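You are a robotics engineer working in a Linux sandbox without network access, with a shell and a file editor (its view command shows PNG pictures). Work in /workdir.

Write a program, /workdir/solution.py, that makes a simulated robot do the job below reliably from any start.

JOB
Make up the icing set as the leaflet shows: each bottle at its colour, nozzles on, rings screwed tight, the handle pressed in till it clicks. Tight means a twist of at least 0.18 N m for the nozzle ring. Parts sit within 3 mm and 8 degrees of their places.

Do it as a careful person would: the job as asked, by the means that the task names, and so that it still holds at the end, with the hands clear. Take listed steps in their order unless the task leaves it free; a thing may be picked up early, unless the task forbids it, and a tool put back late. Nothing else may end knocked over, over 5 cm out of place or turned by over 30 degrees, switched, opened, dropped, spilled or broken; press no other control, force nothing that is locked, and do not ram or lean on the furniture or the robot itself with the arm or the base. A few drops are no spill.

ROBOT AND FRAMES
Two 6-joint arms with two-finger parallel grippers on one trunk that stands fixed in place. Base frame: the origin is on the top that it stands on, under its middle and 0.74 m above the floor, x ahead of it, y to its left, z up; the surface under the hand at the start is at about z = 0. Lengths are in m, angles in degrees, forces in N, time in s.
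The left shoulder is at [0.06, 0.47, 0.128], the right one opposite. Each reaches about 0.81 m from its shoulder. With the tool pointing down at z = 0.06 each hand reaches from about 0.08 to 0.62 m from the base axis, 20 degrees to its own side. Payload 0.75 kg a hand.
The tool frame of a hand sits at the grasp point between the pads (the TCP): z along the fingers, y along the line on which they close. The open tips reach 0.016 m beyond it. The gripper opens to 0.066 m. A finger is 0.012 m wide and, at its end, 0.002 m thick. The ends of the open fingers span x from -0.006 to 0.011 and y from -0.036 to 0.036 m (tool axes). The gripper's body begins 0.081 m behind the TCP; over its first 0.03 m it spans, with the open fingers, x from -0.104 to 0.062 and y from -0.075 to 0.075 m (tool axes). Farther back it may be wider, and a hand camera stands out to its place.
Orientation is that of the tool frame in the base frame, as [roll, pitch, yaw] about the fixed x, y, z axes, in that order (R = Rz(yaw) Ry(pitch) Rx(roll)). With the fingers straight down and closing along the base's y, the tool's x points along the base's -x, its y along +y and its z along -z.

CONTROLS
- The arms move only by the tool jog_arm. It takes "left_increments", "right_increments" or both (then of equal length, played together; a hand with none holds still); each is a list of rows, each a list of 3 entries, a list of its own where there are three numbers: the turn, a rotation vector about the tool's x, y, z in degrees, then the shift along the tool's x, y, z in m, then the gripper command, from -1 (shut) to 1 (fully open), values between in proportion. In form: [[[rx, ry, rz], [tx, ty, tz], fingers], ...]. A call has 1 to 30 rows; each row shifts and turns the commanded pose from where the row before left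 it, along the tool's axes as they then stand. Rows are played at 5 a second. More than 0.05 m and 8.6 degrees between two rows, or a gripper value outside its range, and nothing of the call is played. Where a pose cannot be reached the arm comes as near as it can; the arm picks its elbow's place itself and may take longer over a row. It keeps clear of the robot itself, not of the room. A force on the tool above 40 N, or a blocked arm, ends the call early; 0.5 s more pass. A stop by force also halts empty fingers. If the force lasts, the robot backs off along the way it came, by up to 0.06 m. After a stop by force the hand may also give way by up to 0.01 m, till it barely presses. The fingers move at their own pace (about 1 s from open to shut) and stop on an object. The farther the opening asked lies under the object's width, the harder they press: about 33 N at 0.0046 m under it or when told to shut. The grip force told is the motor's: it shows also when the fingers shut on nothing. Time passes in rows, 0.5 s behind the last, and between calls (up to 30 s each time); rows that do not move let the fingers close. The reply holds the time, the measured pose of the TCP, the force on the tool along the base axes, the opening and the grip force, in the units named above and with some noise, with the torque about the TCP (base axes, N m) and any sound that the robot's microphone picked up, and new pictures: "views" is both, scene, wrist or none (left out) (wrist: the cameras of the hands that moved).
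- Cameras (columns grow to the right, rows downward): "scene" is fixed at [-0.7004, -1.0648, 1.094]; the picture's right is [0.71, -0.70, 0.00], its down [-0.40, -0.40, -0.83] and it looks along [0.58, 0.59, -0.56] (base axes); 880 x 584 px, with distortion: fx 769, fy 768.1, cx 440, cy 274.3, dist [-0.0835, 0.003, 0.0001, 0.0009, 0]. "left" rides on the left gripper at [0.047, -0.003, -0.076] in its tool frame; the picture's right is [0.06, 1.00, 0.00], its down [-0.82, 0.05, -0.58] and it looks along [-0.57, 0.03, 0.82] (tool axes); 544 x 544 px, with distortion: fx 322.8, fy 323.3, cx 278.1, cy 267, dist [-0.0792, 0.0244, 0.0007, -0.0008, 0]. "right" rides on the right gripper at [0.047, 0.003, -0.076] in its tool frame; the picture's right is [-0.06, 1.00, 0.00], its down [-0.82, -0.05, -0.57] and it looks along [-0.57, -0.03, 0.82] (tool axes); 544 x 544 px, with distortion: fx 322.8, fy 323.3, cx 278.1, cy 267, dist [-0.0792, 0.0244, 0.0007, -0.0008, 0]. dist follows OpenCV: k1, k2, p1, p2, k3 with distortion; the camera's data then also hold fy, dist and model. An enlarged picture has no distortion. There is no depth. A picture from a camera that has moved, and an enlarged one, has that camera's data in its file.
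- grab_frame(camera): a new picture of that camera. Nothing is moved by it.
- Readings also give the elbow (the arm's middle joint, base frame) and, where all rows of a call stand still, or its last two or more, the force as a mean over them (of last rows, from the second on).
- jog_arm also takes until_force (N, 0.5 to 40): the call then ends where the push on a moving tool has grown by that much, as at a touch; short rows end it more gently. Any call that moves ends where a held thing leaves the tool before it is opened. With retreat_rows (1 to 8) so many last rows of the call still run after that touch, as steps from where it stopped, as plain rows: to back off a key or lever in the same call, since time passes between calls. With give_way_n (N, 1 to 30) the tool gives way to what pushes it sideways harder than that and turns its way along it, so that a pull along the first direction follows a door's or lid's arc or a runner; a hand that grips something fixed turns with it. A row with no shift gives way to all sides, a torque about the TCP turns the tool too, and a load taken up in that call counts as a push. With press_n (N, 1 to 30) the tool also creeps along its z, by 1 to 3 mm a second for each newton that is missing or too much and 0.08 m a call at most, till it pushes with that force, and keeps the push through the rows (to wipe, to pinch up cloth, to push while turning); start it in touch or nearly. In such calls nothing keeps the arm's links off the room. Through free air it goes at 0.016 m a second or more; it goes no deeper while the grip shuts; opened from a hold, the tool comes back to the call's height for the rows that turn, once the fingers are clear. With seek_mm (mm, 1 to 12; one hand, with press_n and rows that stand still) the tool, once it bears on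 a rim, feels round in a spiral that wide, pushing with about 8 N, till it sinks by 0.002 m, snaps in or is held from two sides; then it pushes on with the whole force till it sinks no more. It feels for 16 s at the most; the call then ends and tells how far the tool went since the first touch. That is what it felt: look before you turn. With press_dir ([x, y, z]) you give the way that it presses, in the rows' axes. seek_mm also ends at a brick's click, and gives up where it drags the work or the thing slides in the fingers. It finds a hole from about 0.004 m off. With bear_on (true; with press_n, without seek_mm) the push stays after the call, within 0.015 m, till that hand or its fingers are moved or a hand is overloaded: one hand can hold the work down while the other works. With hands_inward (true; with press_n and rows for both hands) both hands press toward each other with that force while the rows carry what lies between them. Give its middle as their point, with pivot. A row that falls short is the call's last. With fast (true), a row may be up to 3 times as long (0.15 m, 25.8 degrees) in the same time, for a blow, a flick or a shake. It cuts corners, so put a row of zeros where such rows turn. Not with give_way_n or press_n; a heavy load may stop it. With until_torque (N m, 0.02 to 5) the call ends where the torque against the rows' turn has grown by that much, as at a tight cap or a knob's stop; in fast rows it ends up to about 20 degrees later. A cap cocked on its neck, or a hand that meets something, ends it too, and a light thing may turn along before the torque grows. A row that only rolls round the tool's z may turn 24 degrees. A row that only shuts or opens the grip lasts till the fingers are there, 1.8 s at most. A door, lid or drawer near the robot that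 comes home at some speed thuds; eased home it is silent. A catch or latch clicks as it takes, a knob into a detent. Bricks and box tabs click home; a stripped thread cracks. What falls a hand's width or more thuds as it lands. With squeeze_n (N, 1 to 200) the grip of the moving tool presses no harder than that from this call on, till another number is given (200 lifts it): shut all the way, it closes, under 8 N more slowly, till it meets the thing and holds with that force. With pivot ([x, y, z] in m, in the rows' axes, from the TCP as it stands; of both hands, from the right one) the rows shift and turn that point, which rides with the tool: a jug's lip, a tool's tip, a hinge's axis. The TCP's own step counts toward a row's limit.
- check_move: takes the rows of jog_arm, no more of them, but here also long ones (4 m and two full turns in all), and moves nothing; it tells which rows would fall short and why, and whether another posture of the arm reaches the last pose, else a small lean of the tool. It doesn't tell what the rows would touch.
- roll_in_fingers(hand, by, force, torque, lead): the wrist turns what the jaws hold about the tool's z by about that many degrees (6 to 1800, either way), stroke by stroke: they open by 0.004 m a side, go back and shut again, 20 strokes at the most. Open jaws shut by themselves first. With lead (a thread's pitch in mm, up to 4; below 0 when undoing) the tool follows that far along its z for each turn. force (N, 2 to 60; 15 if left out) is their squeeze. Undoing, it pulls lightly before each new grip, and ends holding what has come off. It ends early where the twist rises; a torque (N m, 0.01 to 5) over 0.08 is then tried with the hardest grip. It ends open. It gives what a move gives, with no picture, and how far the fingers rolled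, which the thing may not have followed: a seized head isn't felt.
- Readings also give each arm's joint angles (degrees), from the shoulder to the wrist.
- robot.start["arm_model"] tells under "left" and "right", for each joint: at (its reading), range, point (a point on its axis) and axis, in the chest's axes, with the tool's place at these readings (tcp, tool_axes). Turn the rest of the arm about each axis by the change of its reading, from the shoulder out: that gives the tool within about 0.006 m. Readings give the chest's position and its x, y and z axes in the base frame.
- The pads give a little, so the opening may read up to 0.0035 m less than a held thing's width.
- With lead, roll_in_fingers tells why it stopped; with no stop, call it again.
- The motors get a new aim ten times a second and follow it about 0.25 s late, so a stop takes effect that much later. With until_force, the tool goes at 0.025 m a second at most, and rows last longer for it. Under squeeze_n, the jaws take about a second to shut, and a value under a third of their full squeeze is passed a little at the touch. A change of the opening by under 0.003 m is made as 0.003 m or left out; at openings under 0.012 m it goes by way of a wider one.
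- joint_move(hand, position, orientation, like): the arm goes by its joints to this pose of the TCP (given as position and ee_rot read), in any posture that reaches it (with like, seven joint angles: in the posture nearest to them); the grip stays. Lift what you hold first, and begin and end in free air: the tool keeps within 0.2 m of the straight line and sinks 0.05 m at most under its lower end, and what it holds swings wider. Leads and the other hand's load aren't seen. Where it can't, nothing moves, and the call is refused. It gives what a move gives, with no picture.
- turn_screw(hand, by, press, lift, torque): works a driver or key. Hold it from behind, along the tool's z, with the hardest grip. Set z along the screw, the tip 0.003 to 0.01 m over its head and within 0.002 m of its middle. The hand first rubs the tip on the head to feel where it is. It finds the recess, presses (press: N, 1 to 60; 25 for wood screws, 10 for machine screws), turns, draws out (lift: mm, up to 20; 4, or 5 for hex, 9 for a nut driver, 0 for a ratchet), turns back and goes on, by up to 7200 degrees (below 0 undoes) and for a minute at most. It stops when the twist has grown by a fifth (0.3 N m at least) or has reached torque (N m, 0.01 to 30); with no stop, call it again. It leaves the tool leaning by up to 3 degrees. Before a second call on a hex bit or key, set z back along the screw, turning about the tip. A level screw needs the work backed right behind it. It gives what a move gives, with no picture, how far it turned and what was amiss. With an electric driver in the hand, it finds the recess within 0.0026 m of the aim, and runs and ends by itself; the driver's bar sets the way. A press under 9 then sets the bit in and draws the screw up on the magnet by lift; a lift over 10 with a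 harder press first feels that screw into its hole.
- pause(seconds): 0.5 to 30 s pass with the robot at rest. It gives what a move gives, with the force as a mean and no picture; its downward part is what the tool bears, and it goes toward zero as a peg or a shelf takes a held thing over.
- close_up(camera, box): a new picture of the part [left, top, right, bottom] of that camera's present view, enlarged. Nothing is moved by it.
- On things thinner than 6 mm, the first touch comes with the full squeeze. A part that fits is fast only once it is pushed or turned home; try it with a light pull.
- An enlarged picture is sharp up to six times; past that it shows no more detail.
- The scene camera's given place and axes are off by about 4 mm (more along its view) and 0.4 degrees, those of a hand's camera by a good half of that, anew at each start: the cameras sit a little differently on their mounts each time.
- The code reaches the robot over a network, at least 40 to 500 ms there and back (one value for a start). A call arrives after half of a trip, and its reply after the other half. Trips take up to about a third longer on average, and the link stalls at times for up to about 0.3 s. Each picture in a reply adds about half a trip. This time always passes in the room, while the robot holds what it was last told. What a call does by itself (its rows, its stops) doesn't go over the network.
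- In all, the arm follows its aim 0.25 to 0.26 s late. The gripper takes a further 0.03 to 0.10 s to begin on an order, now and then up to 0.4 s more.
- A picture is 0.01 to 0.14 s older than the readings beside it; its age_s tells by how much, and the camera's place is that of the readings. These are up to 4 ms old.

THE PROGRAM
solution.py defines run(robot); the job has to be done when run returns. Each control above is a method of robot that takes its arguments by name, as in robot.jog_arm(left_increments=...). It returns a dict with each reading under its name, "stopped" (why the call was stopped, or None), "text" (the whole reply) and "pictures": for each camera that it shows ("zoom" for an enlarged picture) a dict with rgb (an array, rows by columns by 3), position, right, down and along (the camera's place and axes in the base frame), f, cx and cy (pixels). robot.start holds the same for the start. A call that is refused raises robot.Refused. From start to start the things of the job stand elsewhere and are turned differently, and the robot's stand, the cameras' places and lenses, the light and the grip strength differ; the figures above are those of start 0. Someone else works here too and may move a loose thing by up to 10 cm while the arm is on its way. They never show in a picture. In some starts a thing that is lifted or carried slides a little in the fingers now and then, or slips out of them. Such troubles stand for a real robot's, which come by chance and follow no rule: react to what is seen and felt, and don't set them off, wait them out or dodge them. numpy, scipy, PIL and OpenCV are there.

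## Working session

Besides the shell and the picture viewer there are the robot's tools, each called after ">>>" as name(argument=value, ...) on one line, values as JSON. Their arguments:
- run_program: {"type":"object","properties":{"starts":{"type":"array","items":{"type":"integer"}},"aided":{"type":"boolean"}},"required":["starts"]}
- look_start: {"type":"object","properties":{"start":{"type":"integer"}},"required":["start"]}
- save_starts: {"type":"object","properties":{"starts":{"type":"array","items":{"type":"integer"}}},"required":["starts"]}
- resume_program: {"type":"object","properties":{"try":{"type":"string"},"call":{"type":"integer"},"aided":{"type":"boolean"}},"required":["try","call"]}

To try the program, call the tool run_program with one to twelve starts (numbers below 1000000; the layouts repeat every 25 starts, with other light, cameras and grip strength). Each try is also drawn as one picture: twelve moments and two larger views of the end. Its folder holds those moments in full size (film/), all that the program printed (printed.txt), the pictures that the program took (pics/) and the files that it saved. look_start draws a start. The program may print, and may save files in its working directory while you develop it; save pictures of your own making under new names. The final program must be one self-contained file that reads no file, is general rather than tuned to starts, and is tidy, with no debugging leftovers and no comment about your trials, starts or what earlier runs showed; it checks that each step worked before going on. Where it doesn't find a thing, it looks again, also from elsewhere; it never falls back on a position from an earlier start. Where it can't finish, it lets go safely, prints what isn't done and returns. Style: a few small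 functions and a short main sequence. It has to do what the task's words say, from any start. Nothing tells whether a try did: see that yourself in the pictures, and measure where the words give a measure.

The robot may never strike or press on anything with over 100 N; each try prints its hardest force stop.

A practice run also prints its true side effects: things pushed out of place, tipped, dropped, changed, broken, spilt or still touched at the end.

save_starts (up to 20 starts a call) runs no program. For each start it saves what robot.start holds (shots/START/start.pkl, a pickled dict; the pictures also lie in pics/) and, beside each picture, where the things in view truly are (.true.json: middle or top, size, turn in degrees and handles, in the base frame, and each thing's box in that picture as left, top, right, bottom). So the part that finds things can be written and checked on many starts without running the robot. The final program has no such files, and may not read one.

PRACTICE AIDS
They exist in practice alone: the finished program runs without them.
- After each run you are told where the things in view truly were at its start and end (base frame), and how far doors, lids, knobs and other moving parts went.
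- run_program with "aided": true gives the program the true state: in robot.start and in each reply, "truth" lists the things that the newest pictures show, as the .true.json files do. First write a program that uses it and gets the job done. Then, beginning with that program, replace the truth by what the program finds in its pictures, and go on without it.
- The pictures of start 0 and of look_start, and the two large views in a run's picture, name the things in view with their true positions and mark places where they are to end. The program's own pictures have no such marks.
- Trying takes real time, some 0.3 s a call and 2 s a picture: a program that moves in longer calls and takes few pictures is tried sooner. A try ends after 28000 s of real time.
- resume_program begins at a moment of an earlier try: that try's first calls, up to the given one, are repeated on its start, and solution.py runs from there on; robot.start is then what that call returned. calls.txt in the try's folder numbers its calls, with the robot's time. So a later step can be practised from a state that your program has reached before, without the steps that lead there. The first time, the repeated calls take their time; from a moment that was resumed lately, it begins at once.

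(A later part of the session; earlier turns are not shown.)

```bash
cd /workdir && cat src/h_handling.py; cat dev/rec.py; cat dev/build.sh
```

```text
# ---------------------------------------------------------------- taking and placing

IN_FINGERS = np.array([0.0007, 0.0005, 0.0007, 0.3, 1, 0.3])


def measure(bench, arm, part, slack):
    """Look at a part that is under the hand and give its pose."""
    view, others = arm.look(), bench.things(part)
    pose, quality = max((fit([view], part.shape, guess, slack, others)
                         for guess in (part.pose, view.search(part.shape, [part.pose], 16, others))), key=lambda found: found[1])
    note(" measure", part, quality, gap(part.pose, pose) * MM, truth_near(Thing(part.shape, pose)))
    if quality < 0.42:
        raise Trouble(f"the {part} is not where it should be")
    return pose


def look_in_hand(arm):
    """Measure how the part sits in the fingers, where it may have slid or swung. Gives the picture."""
    if arm.width < EMPTY:
        raise Trouble(f"the {arm.part} has slipped out of the fingers")
    view, shape, pads = arm.look(), arm.part.shape, arm.pose @ shift(z=arm.part.shape.grip.depth)
    was = arm.pose @ arm.held
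    pose, quality = fit([view], shape, was, IN_FINGERS, frame=pads)
    for swings, enough in ((range(-8, 9, 4), 0.85), (range(-48, 49, 4), 0.6)):
        if quality < enough:
            guesses = [shift(z=-slide) @ pads @ turn(y=swing) @ inv(pads) @ was
                       for slide, swing in product(np.arange(-0.006, shape.radius, 0.002), swings)]
            slid, better = fit([view], shape, view.search(shape, guesses, 4), IN_FINGERS, frame=pads)
            if better > quality + 0.15:
                pose, quality = slid, better
    note(" in hand", quality, gap(arm.held, inv(arm.pose) @ pose) * MM, arm.width * 1000, truth_near(Thing(shape, pose)))
    if quality < 0.4:
        raise Trouble(f"the {arm.part} sits askew in the fingers")
    arm.held = inv(arm.pose) @ pose
    return view


def hover(bench, arm, part, hold):
    """Bring the open hand over the part."""
    tool, top = part.pose @ hold, apply(part.pose, part.shape.corners)[:, 2].max()
    bench.make_way(arm)
    arm.opening = min(part.shape.grip.width + 0.03, OPEN)
    travel(arm, arm.within_reach(shift(z=top + 0.035 - tool[2, 3]) @ tool), bench.things())


def close_on(arm, part, grip):
    arm.grip(0, squeeze_n=grip.force)
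    note(" width", arm.width * 1000, arm.reply[arm.side + "_gripper_force"])
    if not -0.005 < arm.width - grip.width < 0.002:
        raise Trouble(f"the fingers missed the {part}")


def take(bench, plan):
    _, part, grip, arm, hold = plan
    note("TAKE", part, arm.side, round(angle(hold[:3, 2], np.array([0, 0, -1]))), plan.merit)
    hover(bench, arm, part, hold)
    part.pose = measure(bench, arm, part, RESTING)
    arm.opening = grip.width + PLAY
    arm.settle(part.pose @ hold, by_way_of=0.02)
    close_on(arm, part, grip)
    bench.loose.remove(part)
    arm.part, arm.held = part, inv(arm.pose) @ part.pose
    arm.held[1, 3] -= apply(arm.held, [0, 0, grip.height])[1]
    arm.rise(0.05)
    look_in_hand(arm)


def carry(bench, arm, goal, height):
    """Bring the held part over the goal. Gives the turn about its axis with which it best goes there."""
    others = bench.things(arm.part)
    merit, spin = best_spin(arm, arm.part.shape.grip, goal, inv(arm.held), others)
    note(" carry", merit)
    if merit < -0.003:
        raise Trouble(f"the {arm.part} cannot be put there as it is held")
    travel(arm, arm.within_reach(shift(z=height) @ goal @ spin @ inv(arm.held)), others)
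    return spin


def lower(arm, goal):
    """Lower the held part step by step till it bears on something. Gives how far above the goal it then is."""
    tool = goal @ inv(arm.held)
    start = arm.goal[2, 3] - tool[2, 3]
    for height in (*np.linspace(start, -0.002, int(start / 0.011) + 2)[1:], -0.005):
        arm.move(shift(z=height) @ tool, 0.004)
        note(" lower", height * 1000, gap(arm.pose, arm.goal) * MM, arm.reply[arm.side + "_wrist_force"])
        if arm.pose[2, 3] < tool[2, 3] + 0.0005 or arm.pose[2, 3] > arm.goal[2, 3] + 0.006:
            break
    look_in_hand(arm)
    return (arm.pose @ arm.held)[2, 3] - goal[2, 3]


def insert(bench, arm, seat):
    """Put the held part into its seat on the caddy."""
    entry = seat.shape.entry
    spin = carry(bench, arm, seat.pose, entry + 0.03)
    for _ in range(3):
        bench.check_caddy(look_in_hand(arm))
        for by_way_of in (0.008, 0):
            arm.settle(shift(z=entry + 0.005) @ seat.pose @ spin @ inv(arm.held), arm.held[:3, 3], by_way_of)
            look_in_hand(arm)
            if norm(gap(arm.pose @ arm.held, seat.pose)[:2]) < 0.0015:
                break
        if lower(arm, seat.pose @ spin) < 0.6 * entry:
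            return
        arm.rise(0.025)
    raise Trouble(f"the {seat} does not go into its seat")


def let_go(arm):
    arm.part = None
    arm.grip(arm.width + 0.002 + PLAY)
    arm.rise(0.075)


def spare_places(bench, part):
    """Poses in which the part could rest on free spots of the table, the upright ones and the middle ones first."""
    spots = sorted(product((0.28, 0.36, 0.2, 0.44), np.arange(-0.5, 0.51, 0.05)), key=lambda spot: abs(spot[1] - part.middle[1] / 2))
    around = circle(1000 * part.shape.radius + 25, 10)[:, :3]
    around = np.r_[around, around * [0.5, 0.5, 1]]
    spots = [spot for spot in spots if all(thing.distance(around + [*spot, 0]) > 0.015 for thing in bench.things(part))]
    return [resting(rest, spot, by) for rest in part.shape.rests[part.shape is HANDLE:] for spot in spots[::len(spots) // 9 + 1]
            for by in range(0, 360 if rest.tilt else 90, 45)]


def set_down(bench, arm, goal):
    """Put the held part on the table."""
    note("SET DOWN", goal[:3, 3] * 1000, goal[2, 2])
    goal = goal @ carry(bench, arm, goal, 0.05)
    with suppress(Trouble):
        look_in_hand(arm)
    arm.settle(shift(z=0.006) @ goal @ inv(arm.held))
    lower(arm, goal)


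def plan_detour(bench, seat):
    """A free spot for a part, if possible one from which it can go to the seat, and the plan to get it there."""
    for direct, part in product((True, False), bench.parts_for(seat)):
        shape, others = part.shape, bench.things(part)
        grips = [grip for grip in [shape.grip] + shape.spare_grips if plan_move(bench.arms, part, grip, part.pose, others).arm]
        for grip, spot in product(grips, spare_places(bench, part)):
            plan = plan_move(bench.arms, part, grip, spot, others)
            if plan.arm and (not direct or plan_move(bench.arms, Thing(shape, spot), shape.grip, seat.pose, others).arm):
                return spot, plan
    raise Trouble(f"there is no way to take the {seat}")


def rearrange(bench, spot, plan):
    take(bench, plan)
    set_down(bench, plan.arm, spot)
    let_go(plan.arm)
    plan.part.pose = spot
    bench.loose.append(plan.part)


def fill(bench, seat):
    """Bring a part to the seat, by way of free spots if it has to be held afresh."""
    for _ in range(4):
        plan = max((plan_move(bench.arms, part, part.shape.grip, seat.pose, bench.things(part)) for part in bench.parts_for(seat)),
                   key=lambda plan: plan.merit, default=None)
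        if plan is None:
            raise Trouble(f"a {seat} is not to be seen")
        if plan.arm:
            take(bench, plan)
            seat.tried = True
            insert(bench, plan.arm, seat)
            seat.filled = True
            let_go(plan.arm)
            return check_seat(bench, plan.arm, seat)
        rearrange(bench, *plan_detour(bench, seat))
    raise Trouble(f"there is no way to bring the {seat} to its seat")


def check_seat(bench, arm, seat):
    """See that the part sits in its seat, and note how far off the middle."""
    if arm.pose[2, 2] > -0.72:
        travel(arm, arm.vantage(seat.middle, bearing(seat.middle - arm.shoulder), 0, 0.21), bench.things())
    pose = measure(bench, arm, seat, IN_SEAT)
    if not seat.agrees(pose):
        raise Trouble(f"the {seat} does not sit right")
    bench.move_seat(seat, gap(seat.pose, pose)[:2])


# ---------------------------------------------------------------- making fast

TWIST, PITCH, THREAD = 0.29, 0.0025, 0.0075


def nip_up(arm, ring):
    """Turn the ring on in small steps. Tells whether it takes the full twist, which allows for the wrist's own friction."""
    with suppress(Stopped):
        for _ in range(12 if arm.width > EMPTY else 0):
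            twist = arm.twist()
            note(" twist", twist, gap(arm.pose, arm.goal) * MM, arm.width * 1000)
            if twist > TWIST:
                return True
            arm.move(ring.pose @ turn(z=-2) @ inv(ring.pose) @ arm.goal)
    return False


def wind(arm, ring, span):
    """Turn the ring by so many degrees, or till it resists. Tells whether it has come tight."""
    hold = inv(ring.pose) @ arm.goal
    with suppress(Stopped):
        arm.play([ring.pose @ shift(z=-PITCH * by / 360) @ turn(z=-by) @ hold for by in range(STROKE_STEP, span, STROKE_STEP)],
                 until_torque=0.1)
        note(" free", arm.twist(), gap(arm.pose, arm.goal) * MM, arm.width * 1000)
        return False
    return nip_up(arm, ring)


def screw_tight(bench, ring):
    """Turn the ring down stroke by stroke till it has taken the full twist in two grips running."""
    arm, holds = plan_stroke(bench.arms, ring, [thing for thing in bench.things() if norm((thing.middle - ring.middle)[:2]) > 0.02])
    if len(holds) < 10:
        raise Trouble("there is no room to turn a ring")
    note("SCREW", arm.side, len(holds) * STROKE_STEP, angle(holds[0][:3, 2], np.array([0, 0, -1])))
    hover(bench, arm, ring, holds[0])
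    tight = False
    for _ in range(500 // len(holds) + 3):
        bench.move_seat(ring, gap(ring.pose, measure(bench, arm, ring, IN_SEAT))[:3])
        stroke = [ring.pose @ hold for hold in holds]
        arm.settle(stroke[0], by_way_of=0.004)
        close_on(arm, ring, RING.grip._replace(force=200))
        was_tight, tight = tight, nip_up(arm, ring) if tight else wind(arm, ring, STROKE_STEP * (len(holds) - 4))
        arm.goal = arm.pose
        arm.grip(0.052)
        if was_tight and tight:
            break
        done = np.argmin([norm(gap(arm.goal, pose)[3:]) for pose in stroke])
        note(" turned", done * STROKE_STEP)
        arm.play([shift(z=arm.goal[2, 3] - pose[2, 3]) @ pose for pose in stroke[done::-2] + stroke[:1]])
    else:
        raise Trouble("a ring does not come tight")
    arm.rise(0.05)
    height = measure(bench, arm, ring, IN_SEAT)[2, 3] - bench.caddy.pose[2, 3]
    note("ring at", height * 1000)
    if height > POCKETS[0][2, 3] + RING.seat - THREAD / 2:
        raise Trouble("a ring has jammed on its thread")


def press_home(bench, handle):
    """Push on the handle's knob with shut fingers till it clicks."""
    arm, top = bench.nearer_arm(handle.middle), shift(*2 * HANDLE.middle)
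    hold = top @ turn(*-turn_of(handle.pose)) @ downward(bearing(handle.middle - arm.shoulder)) @ shift(z=-0.021)
    hover(bench, arm, handle, hold)
    check_seat(bench, arm, handle)
    arm.grip(0, squeeze_n=200)
    arm.settle(arm.within_reach(handle.pose @ hold, (handle.pose @ top)[:3, 3]), (0, 0, 0.016))
    above = arm.goal
    with suppress(Stopped):
        for depth in np.arange(0.008, 0.09, 0.004):
            if bench.clicked():
                break
            arm.trim += gap(arm.pose, arm.goal) * [0.8, 0.8, 0, 0.6, 0.6, 0.6]
            arm.move(shift(z=-depth) @ above)
            note(" press", gap(arm.pose, arm.goal) * MM, arm.trim * MM, arm.reply[arm.side + "_wrist_force"])
    arm.trim = np.zeros(6)
    arm.move(arm.within_reach(shift(z=0.04) @ above), 0.015)
    arm.grip(OPEN)
    check_seat(bench, arm, handle)
    if not bench.clicked():
        raise Trouble("the handle does not click")


# ---------------------------------------------------------------- the job

FASTEN = {RING: screw_tight, HANDLE: press_home}


def do_stage(bench, seats):
    """Fill these seats, the hardest to reach first, make the parts fast, and look the result over."""
    for seat in sorted(seats, key=bench.stretch, reverse=True):
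        if not seat.filled:
            save_state(bench, "")
            fill(bench, seat)
    for seat in seats:
        if seat.shape in FASTEN:
            save_state(bench, "")
            FASTEN[seat.shape](bench, seat)
        seat.done = True
    bench.make_way()
    bench.review_caddy(bench.caddy_tour(bench.caddy.pose, CADDY_VIEWS[::3]))


def get_clear(bench):
    """Put down whatever is still held, and take the hands away."""
    for arm in bench.arms:
        with suppress(Trouble, bench.robot.Refused):
            for goal in spare_places(bench, arm.part) if arm.part and arm.width > EMPTY else []:
                merit, spin = best_spin(arm, arm.part.shape.grip, goal, inv(arm.held), bench.things(arm.part))
                if merit > 0.002 and arm.allows(route(arm, goal @ spin @ inv(arm.held), 0.2, 1)):
                    arm.rise(0.04)
                    set_down(bench, arm, goal)
                    break
        with suppress(Trouble, bench.robot.Refused):
            if not np.allclose(arm.goal, arm.rest):
                let_go(arm)
        arm.opening = OPEN
    with suppress(Trouble, bench.robot.Refused):
        bench.make_way()


def run(robot):
    bench = start_bench(robot)
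    for attempt in range(10):
        try:
            if attempt or not OFFSET: bench.survey(attempt)
            while bench.due():
                do_stage(bench, bench.due())
            return
        except (Trouble, robot.Refused) as trouble:
            note("TROUBLE", trouble); print(len(_R.log) - 1, trouble)
            get_clear(bench)
    print("Not in place or not fast:", ", ".join(str(seat) for seat in bench.seats if not seat.done))




# ======== dev recorder
import pickle, time as _time, traceback
class _Rec:
    def __init__(s, robot):
        s._r = robot; s.start = robot.start; s.Refused = robot.Refused; s.log = [('start', {}, s._strip(robot.start))]
    def _strip(s, r):
        return {k: ({c: {a: b for a, b in p.items() if a != 'rgb'} for c, p in v.items()} if k == 'pictures' else v) for k, v in r.items()}
    def __getattr__(s, name):
        def call(**kw):
            try: r = getattr(s._r, name)(**kw)
            except s.Refused as e:
                s.log.append((name, kw, str(e))); raise
            s.log.append((name, kw, s._strip(r))); return r
        return call
_run = run
_NOTES = []
def note(*a):
    np.set_printoptions(precision=1, suppress=True, linewidth=200)
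    _NOTES.append(f"[{len(_R.log)-1+OFFSET}] " + " ".join(f"{x:.3g}" if isinstance(x, float) else str(x) for x in a))
def run(robot):
    global _R
    _R = _Rec(robot); t = _time.time()
    try: _run(_R)
    finally:
        pickle.dump(_R.log, open('log.pkl', 'wb')); open('notes.txt', 'w').write("\n".join(_NOTES) + "\n")
        print('real', round(_time.time() - t), 'cpu', round(_time.process_time()))
MM = np.array([1000, 1000, 1000, 1, 1, 1]); SQUEEZE = 20
class _P(pickle.Pickler):
    def persistent_id(s, o):
        if isinstance(o, Shape): return [k for k, v in globals().items() if v is o][0]
        if o is _R: return '_R'
        if isinstance(o, type) and o.__name__ in ('Bench', 'Arm', 'Thing', 'Plan', 'Seat'): return o.__name__
class _U(pickle.Unpickler):
    def persistent_load(s, k): return globals()[k]
def save_state(b, name):
    _R.pause(seconds=.5); _P(open(f'state{len(_R.log)-1+OFFSET}.pkl', 'wb')).dump(b); note('STATE', name, 'cpu', round(_time.process_time()), 'sim', _R.log[-1][2]['time_s'] // 1)
def start_bench(robot):
    if OFFSET: return _U(open(f'/workdir/runs/{RESUME}/state{OFFSET}.pkl', 'rb')).load()
    return Bench(robot)
def true_of(word):
    for _, _, r in reversed(_R.log):
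        if isinstance(r, dict) and r.get('truth'): return [(t['centre'], t['yaw'], t['tilt'], t['foot_top_z']) for t in r['truth'] if word in t['name'] and t['centre'][2] > .03]
def said(r):
    return ' | '.join(l for l in r['text'].split('\n') if not l.startswith(('left', 'right', 'chest')))[:700]
def replay(b, run, n):
    for name, kw, r in pickle.load(open(f'/workdir/runs/{run}/log.pkl', 'rb'))[1:n + 1]:
        for a in b.arms:
            for t, d, g in kw.get(a.side + '_increments', []): a.aim = a.aim @ shift(*d) @ turn(*t); a.opening = (g + 1) / 2 * OPEN
    for a in b.arms: a.goal = a.pose; a.trim = gap(a.reading_for(a.goal), a.aim)
def truth_near(part):
    r = _R.log[-1][2]; word = {'bottle': 'bottle', 'nozzle': 'star', 'ring': 'ring', 'handle': 'caddy handle'}[part.shape.name]
    T = [t for t in r.get('truth', []) if word in t['name']]
    if not T: return ''
    t = min(T, key=lambda t: norm(t['centre'] - part.middle))
    return 'true-est %s tilt %s/%.0f yaw %s z %s' % ((t['centre'] - part.middle) * 1000, t['tilt'], angle(part.pose[:3, 2], np.array([0, 0, 1])), t['yaw'], t['centre'][2])
#!/bin/bash
# build.sh [try call]: src parts + recorder -> solution.py  (try, call: resume from that saved state)
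cd /workdir; cat src/*.py $X dev/rec.py > solution.py; echo "RESUME, OFFSET = '$1', ${2:-0}" >> solution.py; python3 -m py_compile solution.py
```

```bash
cd /workdir && dev/build.sh && tail -1 solution.py && free -m && cat dev/scr.py dev/moved.py dev/n.sh && ps aux --sort=-%mem | head -5
```

```text
RESUME, OFFSET = '', 0
               total        used        free      shared  buff/cache   available
Mem:            3984         315        3649          13         248        3668
Swap:              0           0           0
import sys,re
for run in sys.argv[1:]:
    out=''; on=False
    for l in open(f'/workdir/runs/{run}/notes.txt'):
        w=l.split()
        if w[1]=='SCREW': out+=f'\n{run[-2:]} {w[0]}{w[2][0]}{w[3]}/{float(w[4]):.0f} '; on=True
        elif w[1]=='STATE': on=False
        elif not on: continue
        elif w[1]=='width': out+='|'
        elif w[1]=='free': out+='f '
        elif w[1]=='twist': out+=f'{float(w[2])*100:.0f} '
        elif w[1]=='SAID' and 'row' in l: out+=('OUT' if 'left the tool' in l else 'S')+re.search(r'row (\d+)',l)[1]+': '
        elif w[1]=='turned': out+=f'={w[2]} '
        elif w[1]=='ring': out+='@'+w[3]
    print(re.sub(r'(OUT\d+: )(-?\d+ )+',r'\1',out.strip()).replace('|f =316 ','F'))
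# moved.py run: jumps of true places that are not explained by carrying
import pickle,sys,numpy as np
for run in sys.argv[1:]:
    L=pickle.load(open(f'/workdir/runs/{run}/log.pkl','rb')); known={}; out=[]
    import json
    for t in json.load(open('/workdir/dev/truth.json'))[str(int(run.split('start')[1])%25)]: known.setdefault(t['name'],[]).append(np.array(t['centre']))
    for i,(n,kw,r) in enumerate(L):
        if not isinstance(r,dict): continue
        if 'left the tool' in str(r.get('stopped')): s='left' if 'left_increments' in kw else 'right'; out.append(f"[{i}] DROP at {r[s+'_position']} {r.get('heard')}")
        if n!='grab_frame': 
            if 'left_width' in r: last=r
            continue
        for t in r.get('truth',[]):
            c=np.array(t['centre'])
            if any(np.linalg.norm(c-last[s+'_position'])<.1 and last[s+'_gripper_force']>3 for s in('left','right')): continue
            if all(np.linalg.norm(c-k)>.006 for k in known.get(t['name'],[])):
                known.setdefault(t['name'],[]).append(c)
                if not(t['tilt']<4 and any(abs(c[2]-z)<.0015 for z in(.061,.119,.106,.099,.109,.103))): out.append(f"[{i}] {t['name']} {t['centre']} tilt {t['tilt']}")
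    print(run,*out,sep='\n   ')
#!/bin/bash
# n.sh run from to [grep -v pattern]
awk -v a=$2 -v b=$3 '{n=substr($1,2)+0} n>=a && n<=b' /workdir/runs/$1/notes.txt | grep -v "${4:-zzzz}" | cut -c1-${W:-170}
USER       PID %CPU %MEM    VSZ   RSS TTY      STAT START   TIME COMMAND
root         1  0.3  0.3  65968 13732 ?        S<Ll 08:06   1:14 /process_api --firecracker-init --addr 0.0.0.0:2024 --max-ws-buffer-size 32768 --block-local-connections --log-vsock-port 5002 --control-vsock-port 5001 --listen-vsock-port 2024 --tcp-readiness-only --auth-required
agent     6632  0.0  0.1   7112  4192 ?        R    13:37   0:00 ps aux --sort=-%mem
agent      451  0.0  0.0   6072  3520 ?        Ss   08:06   0:00 bash /dev/fd/3
```

>>> run_program(starts=[100,104,105,111,116,117,118,119,120,121], aided=true)

```text
start 100: the program ran to its end; ended at 1690 s after 894 calls; force stops 0; side effects: none; picture: runs/027_start100/film.png
truly, at the start (base frame, m): icing caddy middle [0.335, -0.051, 0.031], turned -13.0 degrees; pink icing bottle middle [0.443, -0.365, 0.049], turned -24.0 degrees; star nozzle middle [0.117, 0.038, 0.016], turned -155.0 degrees; yellow icing bottle middle [0.401, 0.175, 0.049], turned 19.0 degrees; star nozzle middle [0.082, 0.082, 0.016], turned -176.0 degrees; blue icing bottle middle [0.451, -0.266, 0.049], turned 81.0 degrees; star nozzle middle [0.324, 0.129, 0.016], turned -48.0 degrees; green icing bottle middle [0.409, 0.293, 0.049], turned 37.0 degrees; star nozzle middle [0.303, 0.21, 0.016], turned 64.0 degrees; nozzle ring middle [0.162, -0.119, 0.009], turned 58.0 degrees; nozzle ring middle [0.232, -0.288, 0.009], turned -106.0 degrees; nozzle ring middle [0.366, -0.209, 0.009], turned -74.0 degrees; nozzle ring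 middle [0.183, -0.219, 0.009], turned 116.0 degrees; caddy handle middle [0.125, 0.255, 0.012], turned 32.0 degrees; handle block middle [0.139, 0.215, 0.014], turned -99.0 degrees; icing set leaflet middle [0.614, 0.016, 0.133], turned -94.0 degrees
truly, at the end (base frame, m): icing caddy middle [0.335, -0.05, 0.031], turned -13.0 degrees; pink icing bottle middle [0.296, 0.012, 0.061], turned 75.0 degrees; star nozzle middle [0.273, -0.089, 0.118], turned -170.0 degrees; yellow icing bottle middle [0.397, -0.011, 0.061], turned 75.0 degrees; star nozzle middle [0.374, -0.113, 0.118], turned 145.0 degrees; blue icing bottle middle [0.272, -0.09, 0.061], turned 165.0 degrees; star nozzle middle [0.397, -0.011, 0.118], turned -71.0 degrees; green icing bottle middle [0.374, -0.113, 0.061], turned -15.0 degrees; star nozzle middle [0.296, 0.011, 0.118], turned 46.0 degrees; nozzle ring middle [0.296, 0.012, 0.099], turned 33.0 degrees; nozzle ring middle [0.272, -0.09, 0.099], turned -82.0 degrees; nozzle ring middle [0.397, -0.011, 0.099], turned -48.0 degrees; nozzle ring middle [0.374, -0.113, 0.099], turned 152.0 degrees; caddy handle middle [0.335, -0.05, 0.108], turned 121.0 degrees; handle block middle [0.139, 0.215, 0.014], turned -99.0 degrees
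real 2725 cpu 107

start 104: the program ran to its end; ended at 1550 s after 930 calls; force stops 0; side effects: none; picture: runs/027_start104/film.png
truly, at the start (base frame, m): icing caddy middle [0.331, 0.04, 0.031], turned -86.0 degrees; pink icing bottle middle [0.342, -0.185, 0.049], turned -177.0 degrees; star nozzle middle [0.158, 0.2, 0.016], turned 167.0 degrees; yellow icing bottle middle [0.379, 0.196, 0.049], turned 148.0 degrees; star nozzle middle [0.205, 0.252, 0.016], turned -22.0 degrees; blue icing bottle middle [0.439, -0.183, 0.049], turned 61.0 degrees; star nozzle middle [0.358, 0.261, 0.016], turned -79.0 degrees; green icing bottle middle [0.448, 0.282, 0.049], turned -32.0 degrees; star nozzle middle [0.279, 0.219, 0.016], turned -105.0 degrees; nozzle ring middle [0.15, -0.046, 0.009], turned -112.0 degrees; nozzle ring middle [0.18, -0.247, 0.009], turned 95.0 degrees; nozzle ring middle [0.223, -0.105, 0.009], turned -85.0 degrees; nozzle ring middle [0.244, -0.222, 0.009], turned -113.0 degrees; caddy handle middle [0.297, 0.336, 0.012], turned 124.0 degrees; handle block middle [0.28, 0.39, 0.014], turned -90.0 degrees; icing set leaflet middle [0.641, 0.089, 0.133], turned -94.0 degrees
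truly, at the end (base frame, m): icing caddy middle [0.331, 0.04, 0.031], turned -86.0 degrees; pink icing bottle middle [0.379, 0.095, 0.061], turned -89.0 degrees; star nozzle middle [0.379, 0.095, 0.118], turned 179.0 degrees; yellow icing bottle middle [0.386, -0.009, 0.061], turned 91.0 degrees; star nozzle middle [0.386, -0.008, 0.118], turned -25.0 degrees; blue icing bottle middle [0.275, 0.088, 0.061], turned 91.0 degrees; star nozzle middle [0.275, 0.088, 0.118], turned -108.0 degrees; green icing bottle middle [0.282, -0.015, 0.061], turned -89.0 degrees; star nozzle middle [0.282, -0.015, 0.118], turned -135.0 degrees; nozzle ring middle [0.275, 0.088, 0.099], turned -61.0 degrees; nozzle ring middle [0.282, -0.015, 0.099], turned 92.0 degrees; nozzle ring middle [0.379, 0.095, 0.099], turned -103.0 degrees; nozzle ring middle [0.386, -0.009, 0.099], turned -120.0 degrees; caddy handle middle [0.331, 0.04, 0.108], turned 98.0 degrees; handle block middle [0.28, 0.39, 0.014], turned -90.0 degrees
363 the ring is not where it should be
real 2442 cpu 122

start 105: the program ran to its end; ended at 1808 s after 938 calls; force stops 0; side effects: none; picture: runs/027_start105/film.png
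truly, at the start (base frame, m): icing caddy middle [0.366, -0.011, 0.031], turned -5.0 degrees; pink icing bottle middle [0.491, -0.323, 0.049], turned -20.0 degrees; star nozzle middle [0.185, 0.139, 0.016], turned 122.0 degrees; yellow icing bottle middle [0.461, 0.146, 0.049], turned -51.0 degrees; star nozzle middle [0.192, 0.239, 0.016], turned 171.0 degrees; blue icing bottle middle [0.448, -0.195, 0.049], turned -169.0 degrees; star nozzle middle [0.336, 0.153, 0.016], turned -175.0 degrees; green icing bottle middle [0.487, 0.248, 0.049], turned -77.0 degrees; star nozzle middle [0.316, 0.195, 0.016], turned 176.0 degrees; nozzle ring middle [0.236, -0.204, 0.009], turned -45.0 degrees; nozzle ring middle [0.17, -0.278, 0.009], turned -102.0 degrees; nozzle ring middle [0.197, -0.128, 0.009], turned -63.0 degrees; nozzle ring middle [0.231, -0.299, 0.009], turned -62.0 degrees; caddy handle middle [0.284, 0.303, 0.074], turned -86.0 degrees; handle block middle [0.284, 0.303, 0.014], turned -86.0 degrees; icing set leaflet middle [0.622, -0.008, 0.133], turned -90.0 degrees
truly, at the end (base frame, m): icing caddy middle [0.366, -0.011, 0.031], turned -5.0 degrees; pink icing bottle middle [0.319, 0.045, 0.061], turned 82.0 degrees; star nozzle middle [0.413, -0.067, 0.118], turned 108.0 degrees; yellow icing bottle middle [0.423, 0.036, 0.061], turned -8.0 degrees; star nozzle middle [0.31, -0.059, 0.118], turned 162.0 degrees; blue icing bottle middle [0.31, -0.058, 0.061], turned -98.0 degrees; star nozzle middle [0.32, 0.045, 0.118], turned 160.0 degrees; green icing bottle middle [0.414, -0.068, 0.061], turned 172.0 degrees; star nozzle middle [0.423, 0.036, 0.118], turned 159.0 degrees; nozzle ring middle [0.319, 0.045, 0.099], turned -47.0 degrees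; nozzle ring middle [0.31, -0.058, 0.099], turned -164.0 degrees; nozzle ring middle [0.423, 0.036, 0.099], turned -46.0 degrees; nozzle ring middle [0.414, -0.068, 0.099], turned -48.0 degrees; caddy handle middle [0.366, -0.011, 0.108], turned -105.0 degrees; handle block middle [0.283, 0.304, 0.014], turned -86.0 degrees
real 2852 cpu 106

start 111: the program ran to its end; ended at 1512 s after 917 calls; force stops 0; side effects: none; picture: runs/027_start111/film.png
truly, at the start (base frame, m): icing caddy middle [0.35, 0.056, 0.031], turned -86.0 degrees; pink icing bottle middle [0.417, -0.267, 0.049], turned -84.0 degrees; star nozzle middle [0.164, 0.157, 0.016], turned 69.0 degrees; yellow icing bottle middle [0.459, 0.257, 0.049], turned 178.0 degrees; star nozzle middle [0.183, 0.233, 0.016], turned -173.0 degrees; blue icing bottle middle [0.42, -0.134, 0.049], turned -40.0 degrees; star nozzle middle [0.445, 0.194, 0.016], turned 137.0 degrees; green icing bottle middle [0.387, 0.237, 0.049], turned 176.0 degrees; star nozzle middle [0.241, 0.277, 0.016], turned 43.0 degrees; nozzle ring middle [0.216, -0.161, 0.009], turned -49.0 degrees; nozzle ring middle [0.137, -0.131, 0.009], turned 41.0 degrees; nozzle ring middle [0.152, -0.06, 0.009], turned 30.0 degrees; nozzle ring middle [0.193, -0.244, 0.009], turned -16.0 degrees; caddy handle middle [0.281, 0.428, 0.074], turned -119.0 degrees; handle block middle [0.281, 0.428, 0.014], turned -119.0 degrees; icing set leaflet middle [0.629, -0.025, 0.133], turned -91.0 degrees
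truly, at the end (base frame, m): icing caddy middle [0.35, 0.056, 0.031], turned -86.0 degrees; pink icing bottle middle [0.399, 0.112, 0.061], turned 2.0 degrees; star nozzle middle [0.406, 0.008, 0.118], turned 32.0 degrees; yellow icing bottle middle [0.406, 0.008, 0.061], turned 92.0 degrees; star nozzle middle [0.399, 0.112, 0.118], turned -157.0 degrees; blue icing bottle middle [0.295, 0.104, 0.061], turned 1.0 degrees; star nozzle middle [0.295, 0.105, 0.118], turned -14.0 degrees; green icing bottle middle [0.302, 0.0, 0.061], turned 92.0 degrees; star nozzle middle [0.303, 0.001, 0.118], turned 25.0 degrees; nozzle ring middle [0.406, 0.008, 0.099], turned 153.0 degrees; nozzle ring middle [0.295, 0.104, 0.099], turned 52.0 degrees; nozzle ring middle [0.399, 0.112, 0.099], turned 23.0 degrees; nozzle ring middle [0.302, 0.0, 0.099], turned -6.0 degrees; caddy handle middle [0.35, 0.056, 0.108], turned -163.0 degrees; handle block middle [0.281, 0.428, 0.014], turned -119.0 degrees
real 2497 cpu 110

start 116: the program ran to its end; ended at 1401 s after 864 calls; force stops 0; side effects: none; picture: runs/027_start116/film.png
truly, at the start (base frame, m): icing caddy middle [0.326, 0.025, 0.031], turned -98.0 degrees; pink icing bottle middle [0.456, -0.318, 0.049], turned 178.0 degrees; star nozzle middle [0.099, 0.124, 0.016], turned 128.0 degrees; yellow icing bottle middle [0.365, 0.18, 0.049], turned -178.0 degrees; star nozzle middle [0.166, 0.3, 0.016], turned -153.0 degrees; blue icing bottle middle [0.39, -0.192, 0.049], turned -57.0 degrees; star nozzle middle [0.169, 0.168, 0.016], turned -101.0 degrees; green icing bottle middle [0.404, 0.312, 0.049], turned 4.0 degrees; star nozzle middle [0.293, 0.197, 0.016], turned -155.0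 degrees; nozzle ring middle [0.077, -0.079, 0.009], turned -52.0 degrees; nozzle ring middle [0.143, -0.333, 0.009], turned 50.0 degrees; nozzle ring middle [0.211, -0.134, 0.009], turned 26.0 degrees; nozzle ring middle [0.387, -0.266, 0.009], turned -48.0 degrees; caddy handle middle [0.307, 0.339, 0.012], turned -133.0 degrees; icing set leaflet middle [0.579, 0.088, 0.133], turned -90.0 degrees; handle block middle [0.23, 0.34, 0.014], turned -90.0 degrees
truly, at the end (base frame, m): icing caddy middle [0.326, 0.025, 0.031], turned -98.0 degrees; pink icing bottle middle [0.384, 0.07, 0.061], turned -100.0 degrees; star nozzle middle [0.37, -0.033, 0.118], turned 87.0 degrees; yellow icing bottle middle [0.371, -0.033, 0.061], turned 80.0 degrees; star nozzle middle [0.267, -0.02, 0.118], turned 150.0 degrees; blue icing bottle middle [0.281, 0.083, 0.061], turned -10.0 degrees; star nozzle middle [0.385, 0.07, 0.118], turned -82.0 degrees; green icing bottle middle [0.267, -0.02, 0.061], turned -100.0 degrees; star nozzle middle [0.282, 0.083, 0.118], turned -168.0 degrees; nozzle ring middle [0.384, 0.07, 0.099], turned -25.0 degrees; nozzle ring middle [0.281, 0.083, 0.099], turned -102.0 degrees; nozzle ring middle [0.267, -0.02, 0.099], turned -10.0 degrees; nozzle ring middle [0.371, -0.033, 0.099], turned -19.0 degrees; caddy handle middle [0.326, 0.025, 0.108], turned -172.0 degrees; handle block middle [0.23, 0.34, 0.014], turned -90.0 degrees
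real 2324 cpu 111

start 117: the program ran to its end; ended at 2596 s after 1446 calls; force stops 0; side effects: none; picture: runs/027_start117/film.png
truly, at the start (base frame, m): icing caddy middle [0.249, 0.144, 0.031], turned -90.0 degrees; pink icing bottle middle [0.343, -0.141, 0.049], turned 116.0 degrees; star nozzle middle [0.202, 0.284, 0.016], turned -103.0 degrees; yellow icing bottle middle [0.354, 0.308, 0.049], turned -12.0 degrees; star nozzle middle [0.078, 0.346, 0.016], turned 91.0 degrees; blue icing bottle middle [0.347, -0.002, 0.049], turned 50.0 degrees; star nozzle middle [0.38, 0.239, 0.016], turned 94.0 degrees; green icing bottle middle [0.429, 0.41, 0.049], turned 110.0 degrees; star nozzle middle [0.285, 0.359, 0.016], turned -94.0 degrees; nozzle ring middle [0.149, -0.123, 0.009], turned -53.0 degrees; nozzle ring middle [0.164, -0.204, 0.009], turned -65.0 degrees; nozzle ring middle [0.257, -0.028, 0.009], turned -28.0 degrees; nozzle ring middle [0.264, -0.128, 0.009], turned -131.0 degrees; caddy handle middle [0.259, 0.531, 0.012], turned -169.0 degrees; icing set leaflet middle [0.535, 0.031, 0.133], turned -94.0 degrees; handle block middle [0.23, 0.44, 0.014], turned -90.0 degrees
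truly, at the end (base frame, m): icing caddy middle [0.25, 0.144, 0.031], turned -90.0 degrees; pink icing bottle middle [0.302, 0.195, 0.061], turned 87.0 degrees; star nozzle middle [0.301, 0.091, 0.118], turned -107.0 degrees; yellow icing bottle middle [0.301, 0.091, 0.061], turned -93.0 degrees; star nozzle middle [0.198, 0.195, 0.118], turned 96.0 degrees; blue icing bottle middle [0.198, 0.196, 0.061], turned -3.0 degrees; star nozzle middle [0.302, 0.195, 0.118], turned 52.0 degrees; green icing bottle middle [0.197, 0.092, 0.061], turned -3.0 degrees; star nozzle middle [0.198, 0.092, 0.118], turned -145.0 degrees; nozzle ring middle [0.198, 0.196, 0.099], turned -71.0 degrees; nozzle ring middle [0.301, 0.091, 0.099], turned -58.0 degrees; nozzle ring middle [0.302, 0.195, 0.099], turned -14.0 degrees; nozzle ring middle [0.197, 0.092, 0.099], turned -115.0 degrees; caddy handle middle [0.259, 0.531, 0.012], turned -169.0 degrees; handle block middle [0.23, 0.44, 0.014], turned -90.0 degrees
95 the pink bottle does not sit right
377 the left arm fell short
452 the left arm fell short
528 the left arm fell short
639 a nozzle is not to be seen
708 the fingers missed the nozzle
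787 the nozzle is not where it should be
1300 a ring is not to be seen
1370 the nozzle is not where it should be
1446 a nozzle is not to be seen
Not in place or not fast: nozzle, ring, ring, ring, ring, handle
real 4102 cpu 874

start 118: the program ran to its end; ended at 1422 s after 840 calls; force stops 0; side effects: none; picture: runs/027_start118/film.png
truly, at the start (base frame, m): icing caddy middle [0.298, 0.11, 0.031], turned -91.0 degrees; pink icing bottle middle [0.288, -0.226, 0.049], turned 151.0 degrees; star nozzle middle [0.134, 0.131, 0.016], turned -86.0 degrees; yellow icing bottle middle [0.31, 0.277, 0.049], turned 169.0 degrees; star nozzle middle [0.136, 0.266, 0.016], turned 119.0 degrees; blue icing bottle middle [0.365, -0.086, 0.049], turned -136.0 degrees; star nozzle middle [0.147, 0.186, 0.016], turned -59.0 degrees; green icing bottle middle [0.412, 0.305, 0.049], turned 127.0 degrees; star nozzle middle [0.188, 0.241, 0.016], turned -85.0 degrees; nozzle ring middle [0.068, -0.093, 0.009], turned 173.0 degrees; nozzle ring middle [0.129, -0.129, 0.009], turned 73.0 degrees; nozzle ring middle [0.159, -0.008, 0.009], turned -106.0 degrees; nozzle ring middle [0.194, -0.148, 0.009], turned 79.0 degrees; caddy handle middle [0.169, 0.338, 0.074], turned -121.0 degrees; icing set leaflet middle [0.582, 0.061, 0.133], turned -90.0 degrees; handle block middle [0.169, 0.338, 0.014], turned -121.0 degrees
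truly, at the end (base frame, m): icing caddy middle [0.298, 0.11, 0.031], turned -91.0 degrees; pink icing bottle middle [0.351, 0.161, 0.061], turned 176.0 degrees; star nozzle middle [0.245, 0.059, 0.118], turned -76.0 degrees; yellow icing bottle middle [0.349, 0.057, 0.061], turned 86.0 degrees; star nozzle middle [0.349, 0.057, 0.118], turned -157.0 degrees; blue icing bottle middle [0.247, 0.163, 0.061], turned 176.0 degrees; star nozzle middle [0.247, 0.164, 0.118], turned -64.0 degrees; green icing bottle middle [0.245, 0.059, 0.061], turned 86.0 degrees; star nozzle middle [0.35, 0.161, 0.118], turned -46.0 degrees; nozzle ring middle [0.247, 0.163, 0.099], turned -173.0 degrees; nozzle ring middle [0.349, 0.057, 0.099], turned 152.0 degrees; nozzle ring middle [0.351, 0.161, 0.099], turned 0.0 degrees; nozzle ring middle [0.245, 0.059, 0.099], turned -174.0 degrees; caddy handle middle [0.298, 0.11, 0.108], turned -137.0 degrees; handle block middle [0.169, 0.337, 0.014], turned -121.0 degrees
real 2311 cpu 108

start 119: the program ran to its end; ended at 1540 s after 957 calls; force stops 0; side effects: none; picture: runs/027_start119/film.png
truly, at the start (base frame, m): icing caddy middle [0.33, 0.06, 0.031], turned -90.0 degrees; pink icing bottle middle [0.458, -0.232, 0.049], turned 152.0 degrees; star nozzle middle [0.156, 0.201, 0.016], turned -39.0 degrees; yellow icing bottle middle [0.364, 0.232, 0.049], turned 145.0 degrees; star nozzle middle [0.215, 0.204, 0.016], turned 18.0 degrees; blue icing bottle middle [0.444, -0.102, 0.049], turned -15.0 degrees; star nozzle middle [0.155, 0.104, 0.016], turned -56.0 degrees; green icing bottle middle [0.444, 0.267, 0.049], turned 2.0 degrees; star nozzle middle [0.215, 0.316, 0.016], turned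 -132.0 degrees; nozzle ring middle [0.251, -0.101, 0.009], turned -54.0 degrees; nozzle ring middle [0.116, -0.154, 0.009], turned -106.0 degrees; nozzle ring middle [0.341, -0.163, 0.009], turned 17.0 degrees; nozzle ring middle [0.155, -0.084, 0.009], turned 49.0 degrees; caddy handle middle [0.27, 0.484, 0.012], turned 81.0 degrees; handle block middle [0.28, 0.39, 0.014], turned -90.0 degrees; icing set leaflet middle [0.631, 0.037, 0.133], turned -89.0 degrees
truly, at the end (base frame, m): icing caddy middle [0.33, 0.06, 0.031], turned -90.0 degrees; pink icing bottle middle [0.382, 0.112, 0.061], turned 177.0 degrees; star nozzle middle [0.278, 0.112, 0.118], turned -27.0 degrees; yellow icing bottle middle [0.382, 0.008, 0.061], turned 87.0 degrees; star nozzle middle [0.381, 0.112, 0.118], turned 59.0 degrees; blue icing bottle middle [0.278, 0.112, 0.061], turned -3.0 degrees; star nozzle middle [0.381, 0.008, 0.118], turned -42.0 degrees; green icing bottle middle [0.278, 0.008, 0.061], turned -92.0 degrees; star nozzle middle [0.278, 0.009, 0.118], turned -150.0 degrees; nozzle ring middle [0.278, 0.112, 0.099], turned -79.0 degrees; nozzle ring middle [0.278, 0.008, 0.099], turned -116.0 degrees; nozzle ring middle [0.382, 0.008, 0.099], turned -135.0 degrees; nozzle ring middle [0.382, 0.112, 0.099], turned 25.0 degrees; caddy handle middle [0.33, 0.06, 0.108], turned 94.0 degrees; handle block middle [0.28, 0.39, 0.014], turned -90.0 degrees
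237 the fingers missed the nozzle
real 2496 cpu 134

start 120: the program ran to its end; ended at 1675 s after 1000 calls; force stops 0; side effects: none; picture: runs/027_start120/film.png
truly, at the start (base frame, m): icing caddy middle [0.235, 0.129, 0.031], turned 3.0 degrees; pink icing bottle middle [0.316, -0.221, 0.049], turned 126.0 degrees; star nozzle middle [0.141, 0.302, 0.016], turned 20.0 degrees; yellow icing bottle middle [0.384, 0.196, 0.049], turned -9.0 degrees; star nozzle middle [0.148, 0.367, 0.016], turned -80.0 degrees; blue icing bottle middle [0.345, -0.077, 0.049], turned -102.0 degrees; star nozzle middle [0.339, 0.275, 0.016], turned -58.0 degrees; green icing bottle middle [0.361, 0.375, 0.049], turned 102.0 degrees; star nozzle middle [0.244, 0.272, 0.016], turned -66.0 degrees; nozzle ring middle [0.174, -0.056, 0.009], turned -112.0 degrees; nozzle ring middle [0.24, -0.19, 0.009], turned -142.0 degrees; nozzle ring middle [0.263, -0.042, 0.009], turned 20.0 degrees; nozzle ring middle [0.239, -0.123, 0.009], turned -60.0 degrees; caddy handle middle [0.348, 0.509, 0.012], turned 28.0 degrees; icing set leaflet middle [0.535, 0.177, 0.133], turned -90.0 degrees; handle block middle [0.23, 0.44, 0.014], turned -90.0 degrees
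truly, at the end (base frame, m): icing caddy middle [0.236, 0.129, 0.031], turned 3.0 degrees; pink icing bottle middle [0.181, 0.178, 0.061], turned -180.0 degrees; star nozzle middle [0.29, 0.079, 0.118], turned 6.0 degrees; yellow icing bottle middle [0.285, 0.183, 0.061], turned -90.0 degrees; star nozzle middle [0.181, 0.178, 0.118], turned -124.0 degrees; blue icing bottle middle [0.186, 0.074, 0.061], turned -90.0 degrees; star nozzle middle [0.186, 0.075, 0.118], turned -57.0 degrees; green icing bottle middle [0.29, 0.079, 0.061], turned 0.0 degrees; star nozzle middle [0.285, 0.183, 0.118], turned 166.0 degrees; nozzle ring middle [0.285, 0.183, 0.099], turned -49.0 degrees; nozzle ring middle [0.29, 0.079, 0.099], turned 59.0 degrees; nozzle ring middle [0.181, 0.178, 0.099], turned -31.0 degrees; nozzle ring middle [0.186, 0.074, 0.099], turned -56.0 degrees; caddy handle middle [0.236, 0.129, 0.108], turned 127.0 degrees; handle block middle [0.23, 0.44, 0.014], turned -90.0 degrees; icing set leaflet middle [0.535, 0.177, 0.133], turned -90.0 degrees
60 the pictures of the caddy do not agree
372 the nozzle is not where it should be
real 2524 cpu 134

start 121: the program ran to its end; ended at 1543 s after 975 calls; force stops 0; side effects: none; picture: runs/027_start121/film.png
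truly, at the start (base frame, m): icing caddy middle [0.377, 0.007, 0.031], turned 0.0 degrees; pink icing bottle middle [0.429, -0.292, 0.049], turned 157.0 degrees; star nozzle middle [0.189, 0.025, 0.016], turned 114.0 degrees; yellow icing bottle middle [0.33, 0.203, 0.049], turned 162.0 degrees; star nozzle middle [0.192, 0.291, 0.016], turned 13.0 degrees; blue icing bottle middle [0.381, -0.179, 0.049], turned -13.0 degrees; star nozzle middle [0.332, 0.139, 0.016], turned -59.0 degrees; green icing bottle middle [0.439, 0.22, 0.049], turned 45.0 degrees; star nozzle middle [0.182, 0.173, 0.016], turned -11.0 degrees; nozzle ring middle [0.186, -0.044, 0.009], turned 140.0 degrees; nozzle ring middle [0.172, -0.253, 0.009], turned 86.0 degrees; nozzle ring middle [0.186, -0.142, 0.009], turned -99.0 degrees; nozzle ring middle [0.309, -0.266, 0.009], turned -100.0 degrees; caddy handle middle [0.332, 0.322, 0.012], turned 76.0 degrees; handle block middle [0.28, 0.34, 0.014], turned -90.0 degrees; icing set leaflet middle [0.61, 0.057, 0.133], turned -84.0 degrees
truly, at the end (base frame, m): icing caddy middle [0.377, 0.007, 0.031], turned 0.0 degrees; pink icing bottle middle [0.325, 0.059, 0.061], turned 178.0 degrees; star nozzle middle [0.429, -0.044, 0.118], turned 79.0 degrees; yellow icing bottle middle [0.429, 0.06, 0.061], turned 88.0 degrees; star nozzle middle [0.326, -0.046, 0.118], turned 9.0 degrees; blue icing bottle middle [0.325, -0.045, 0.061], turned -2.0 degrees; star nozzle middle [0.325, 0.059, 0.118], turned 163.0 degrees; green icing bottle middle [0.429, -0.044, 0.061], turned -2.0 degrees; star nozzle middle [0.429, 0.059, 0.118], turned -46.0 degrees; nozzle ring middle [0.429, 0.06, 0.099], turned 121.0 degrees; nozzle ring middle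 [0.325, 0.059, 0.099], turned -77.0 degrees; nozzle ring middle [0.429, -0.044, 0.099], turned -75.0 degrees; nozzle ring middle [0.325, -0.045, 0.099], turned -63.0 degrees; caddy handle middle [0.377, 0.007, 0.108], turned 117.0 degrees; handle block middle [0.279, 0.341, 0.014], turned -90.0 degrees
408 the ring is not where it should be
real 2507 cpu 132
```

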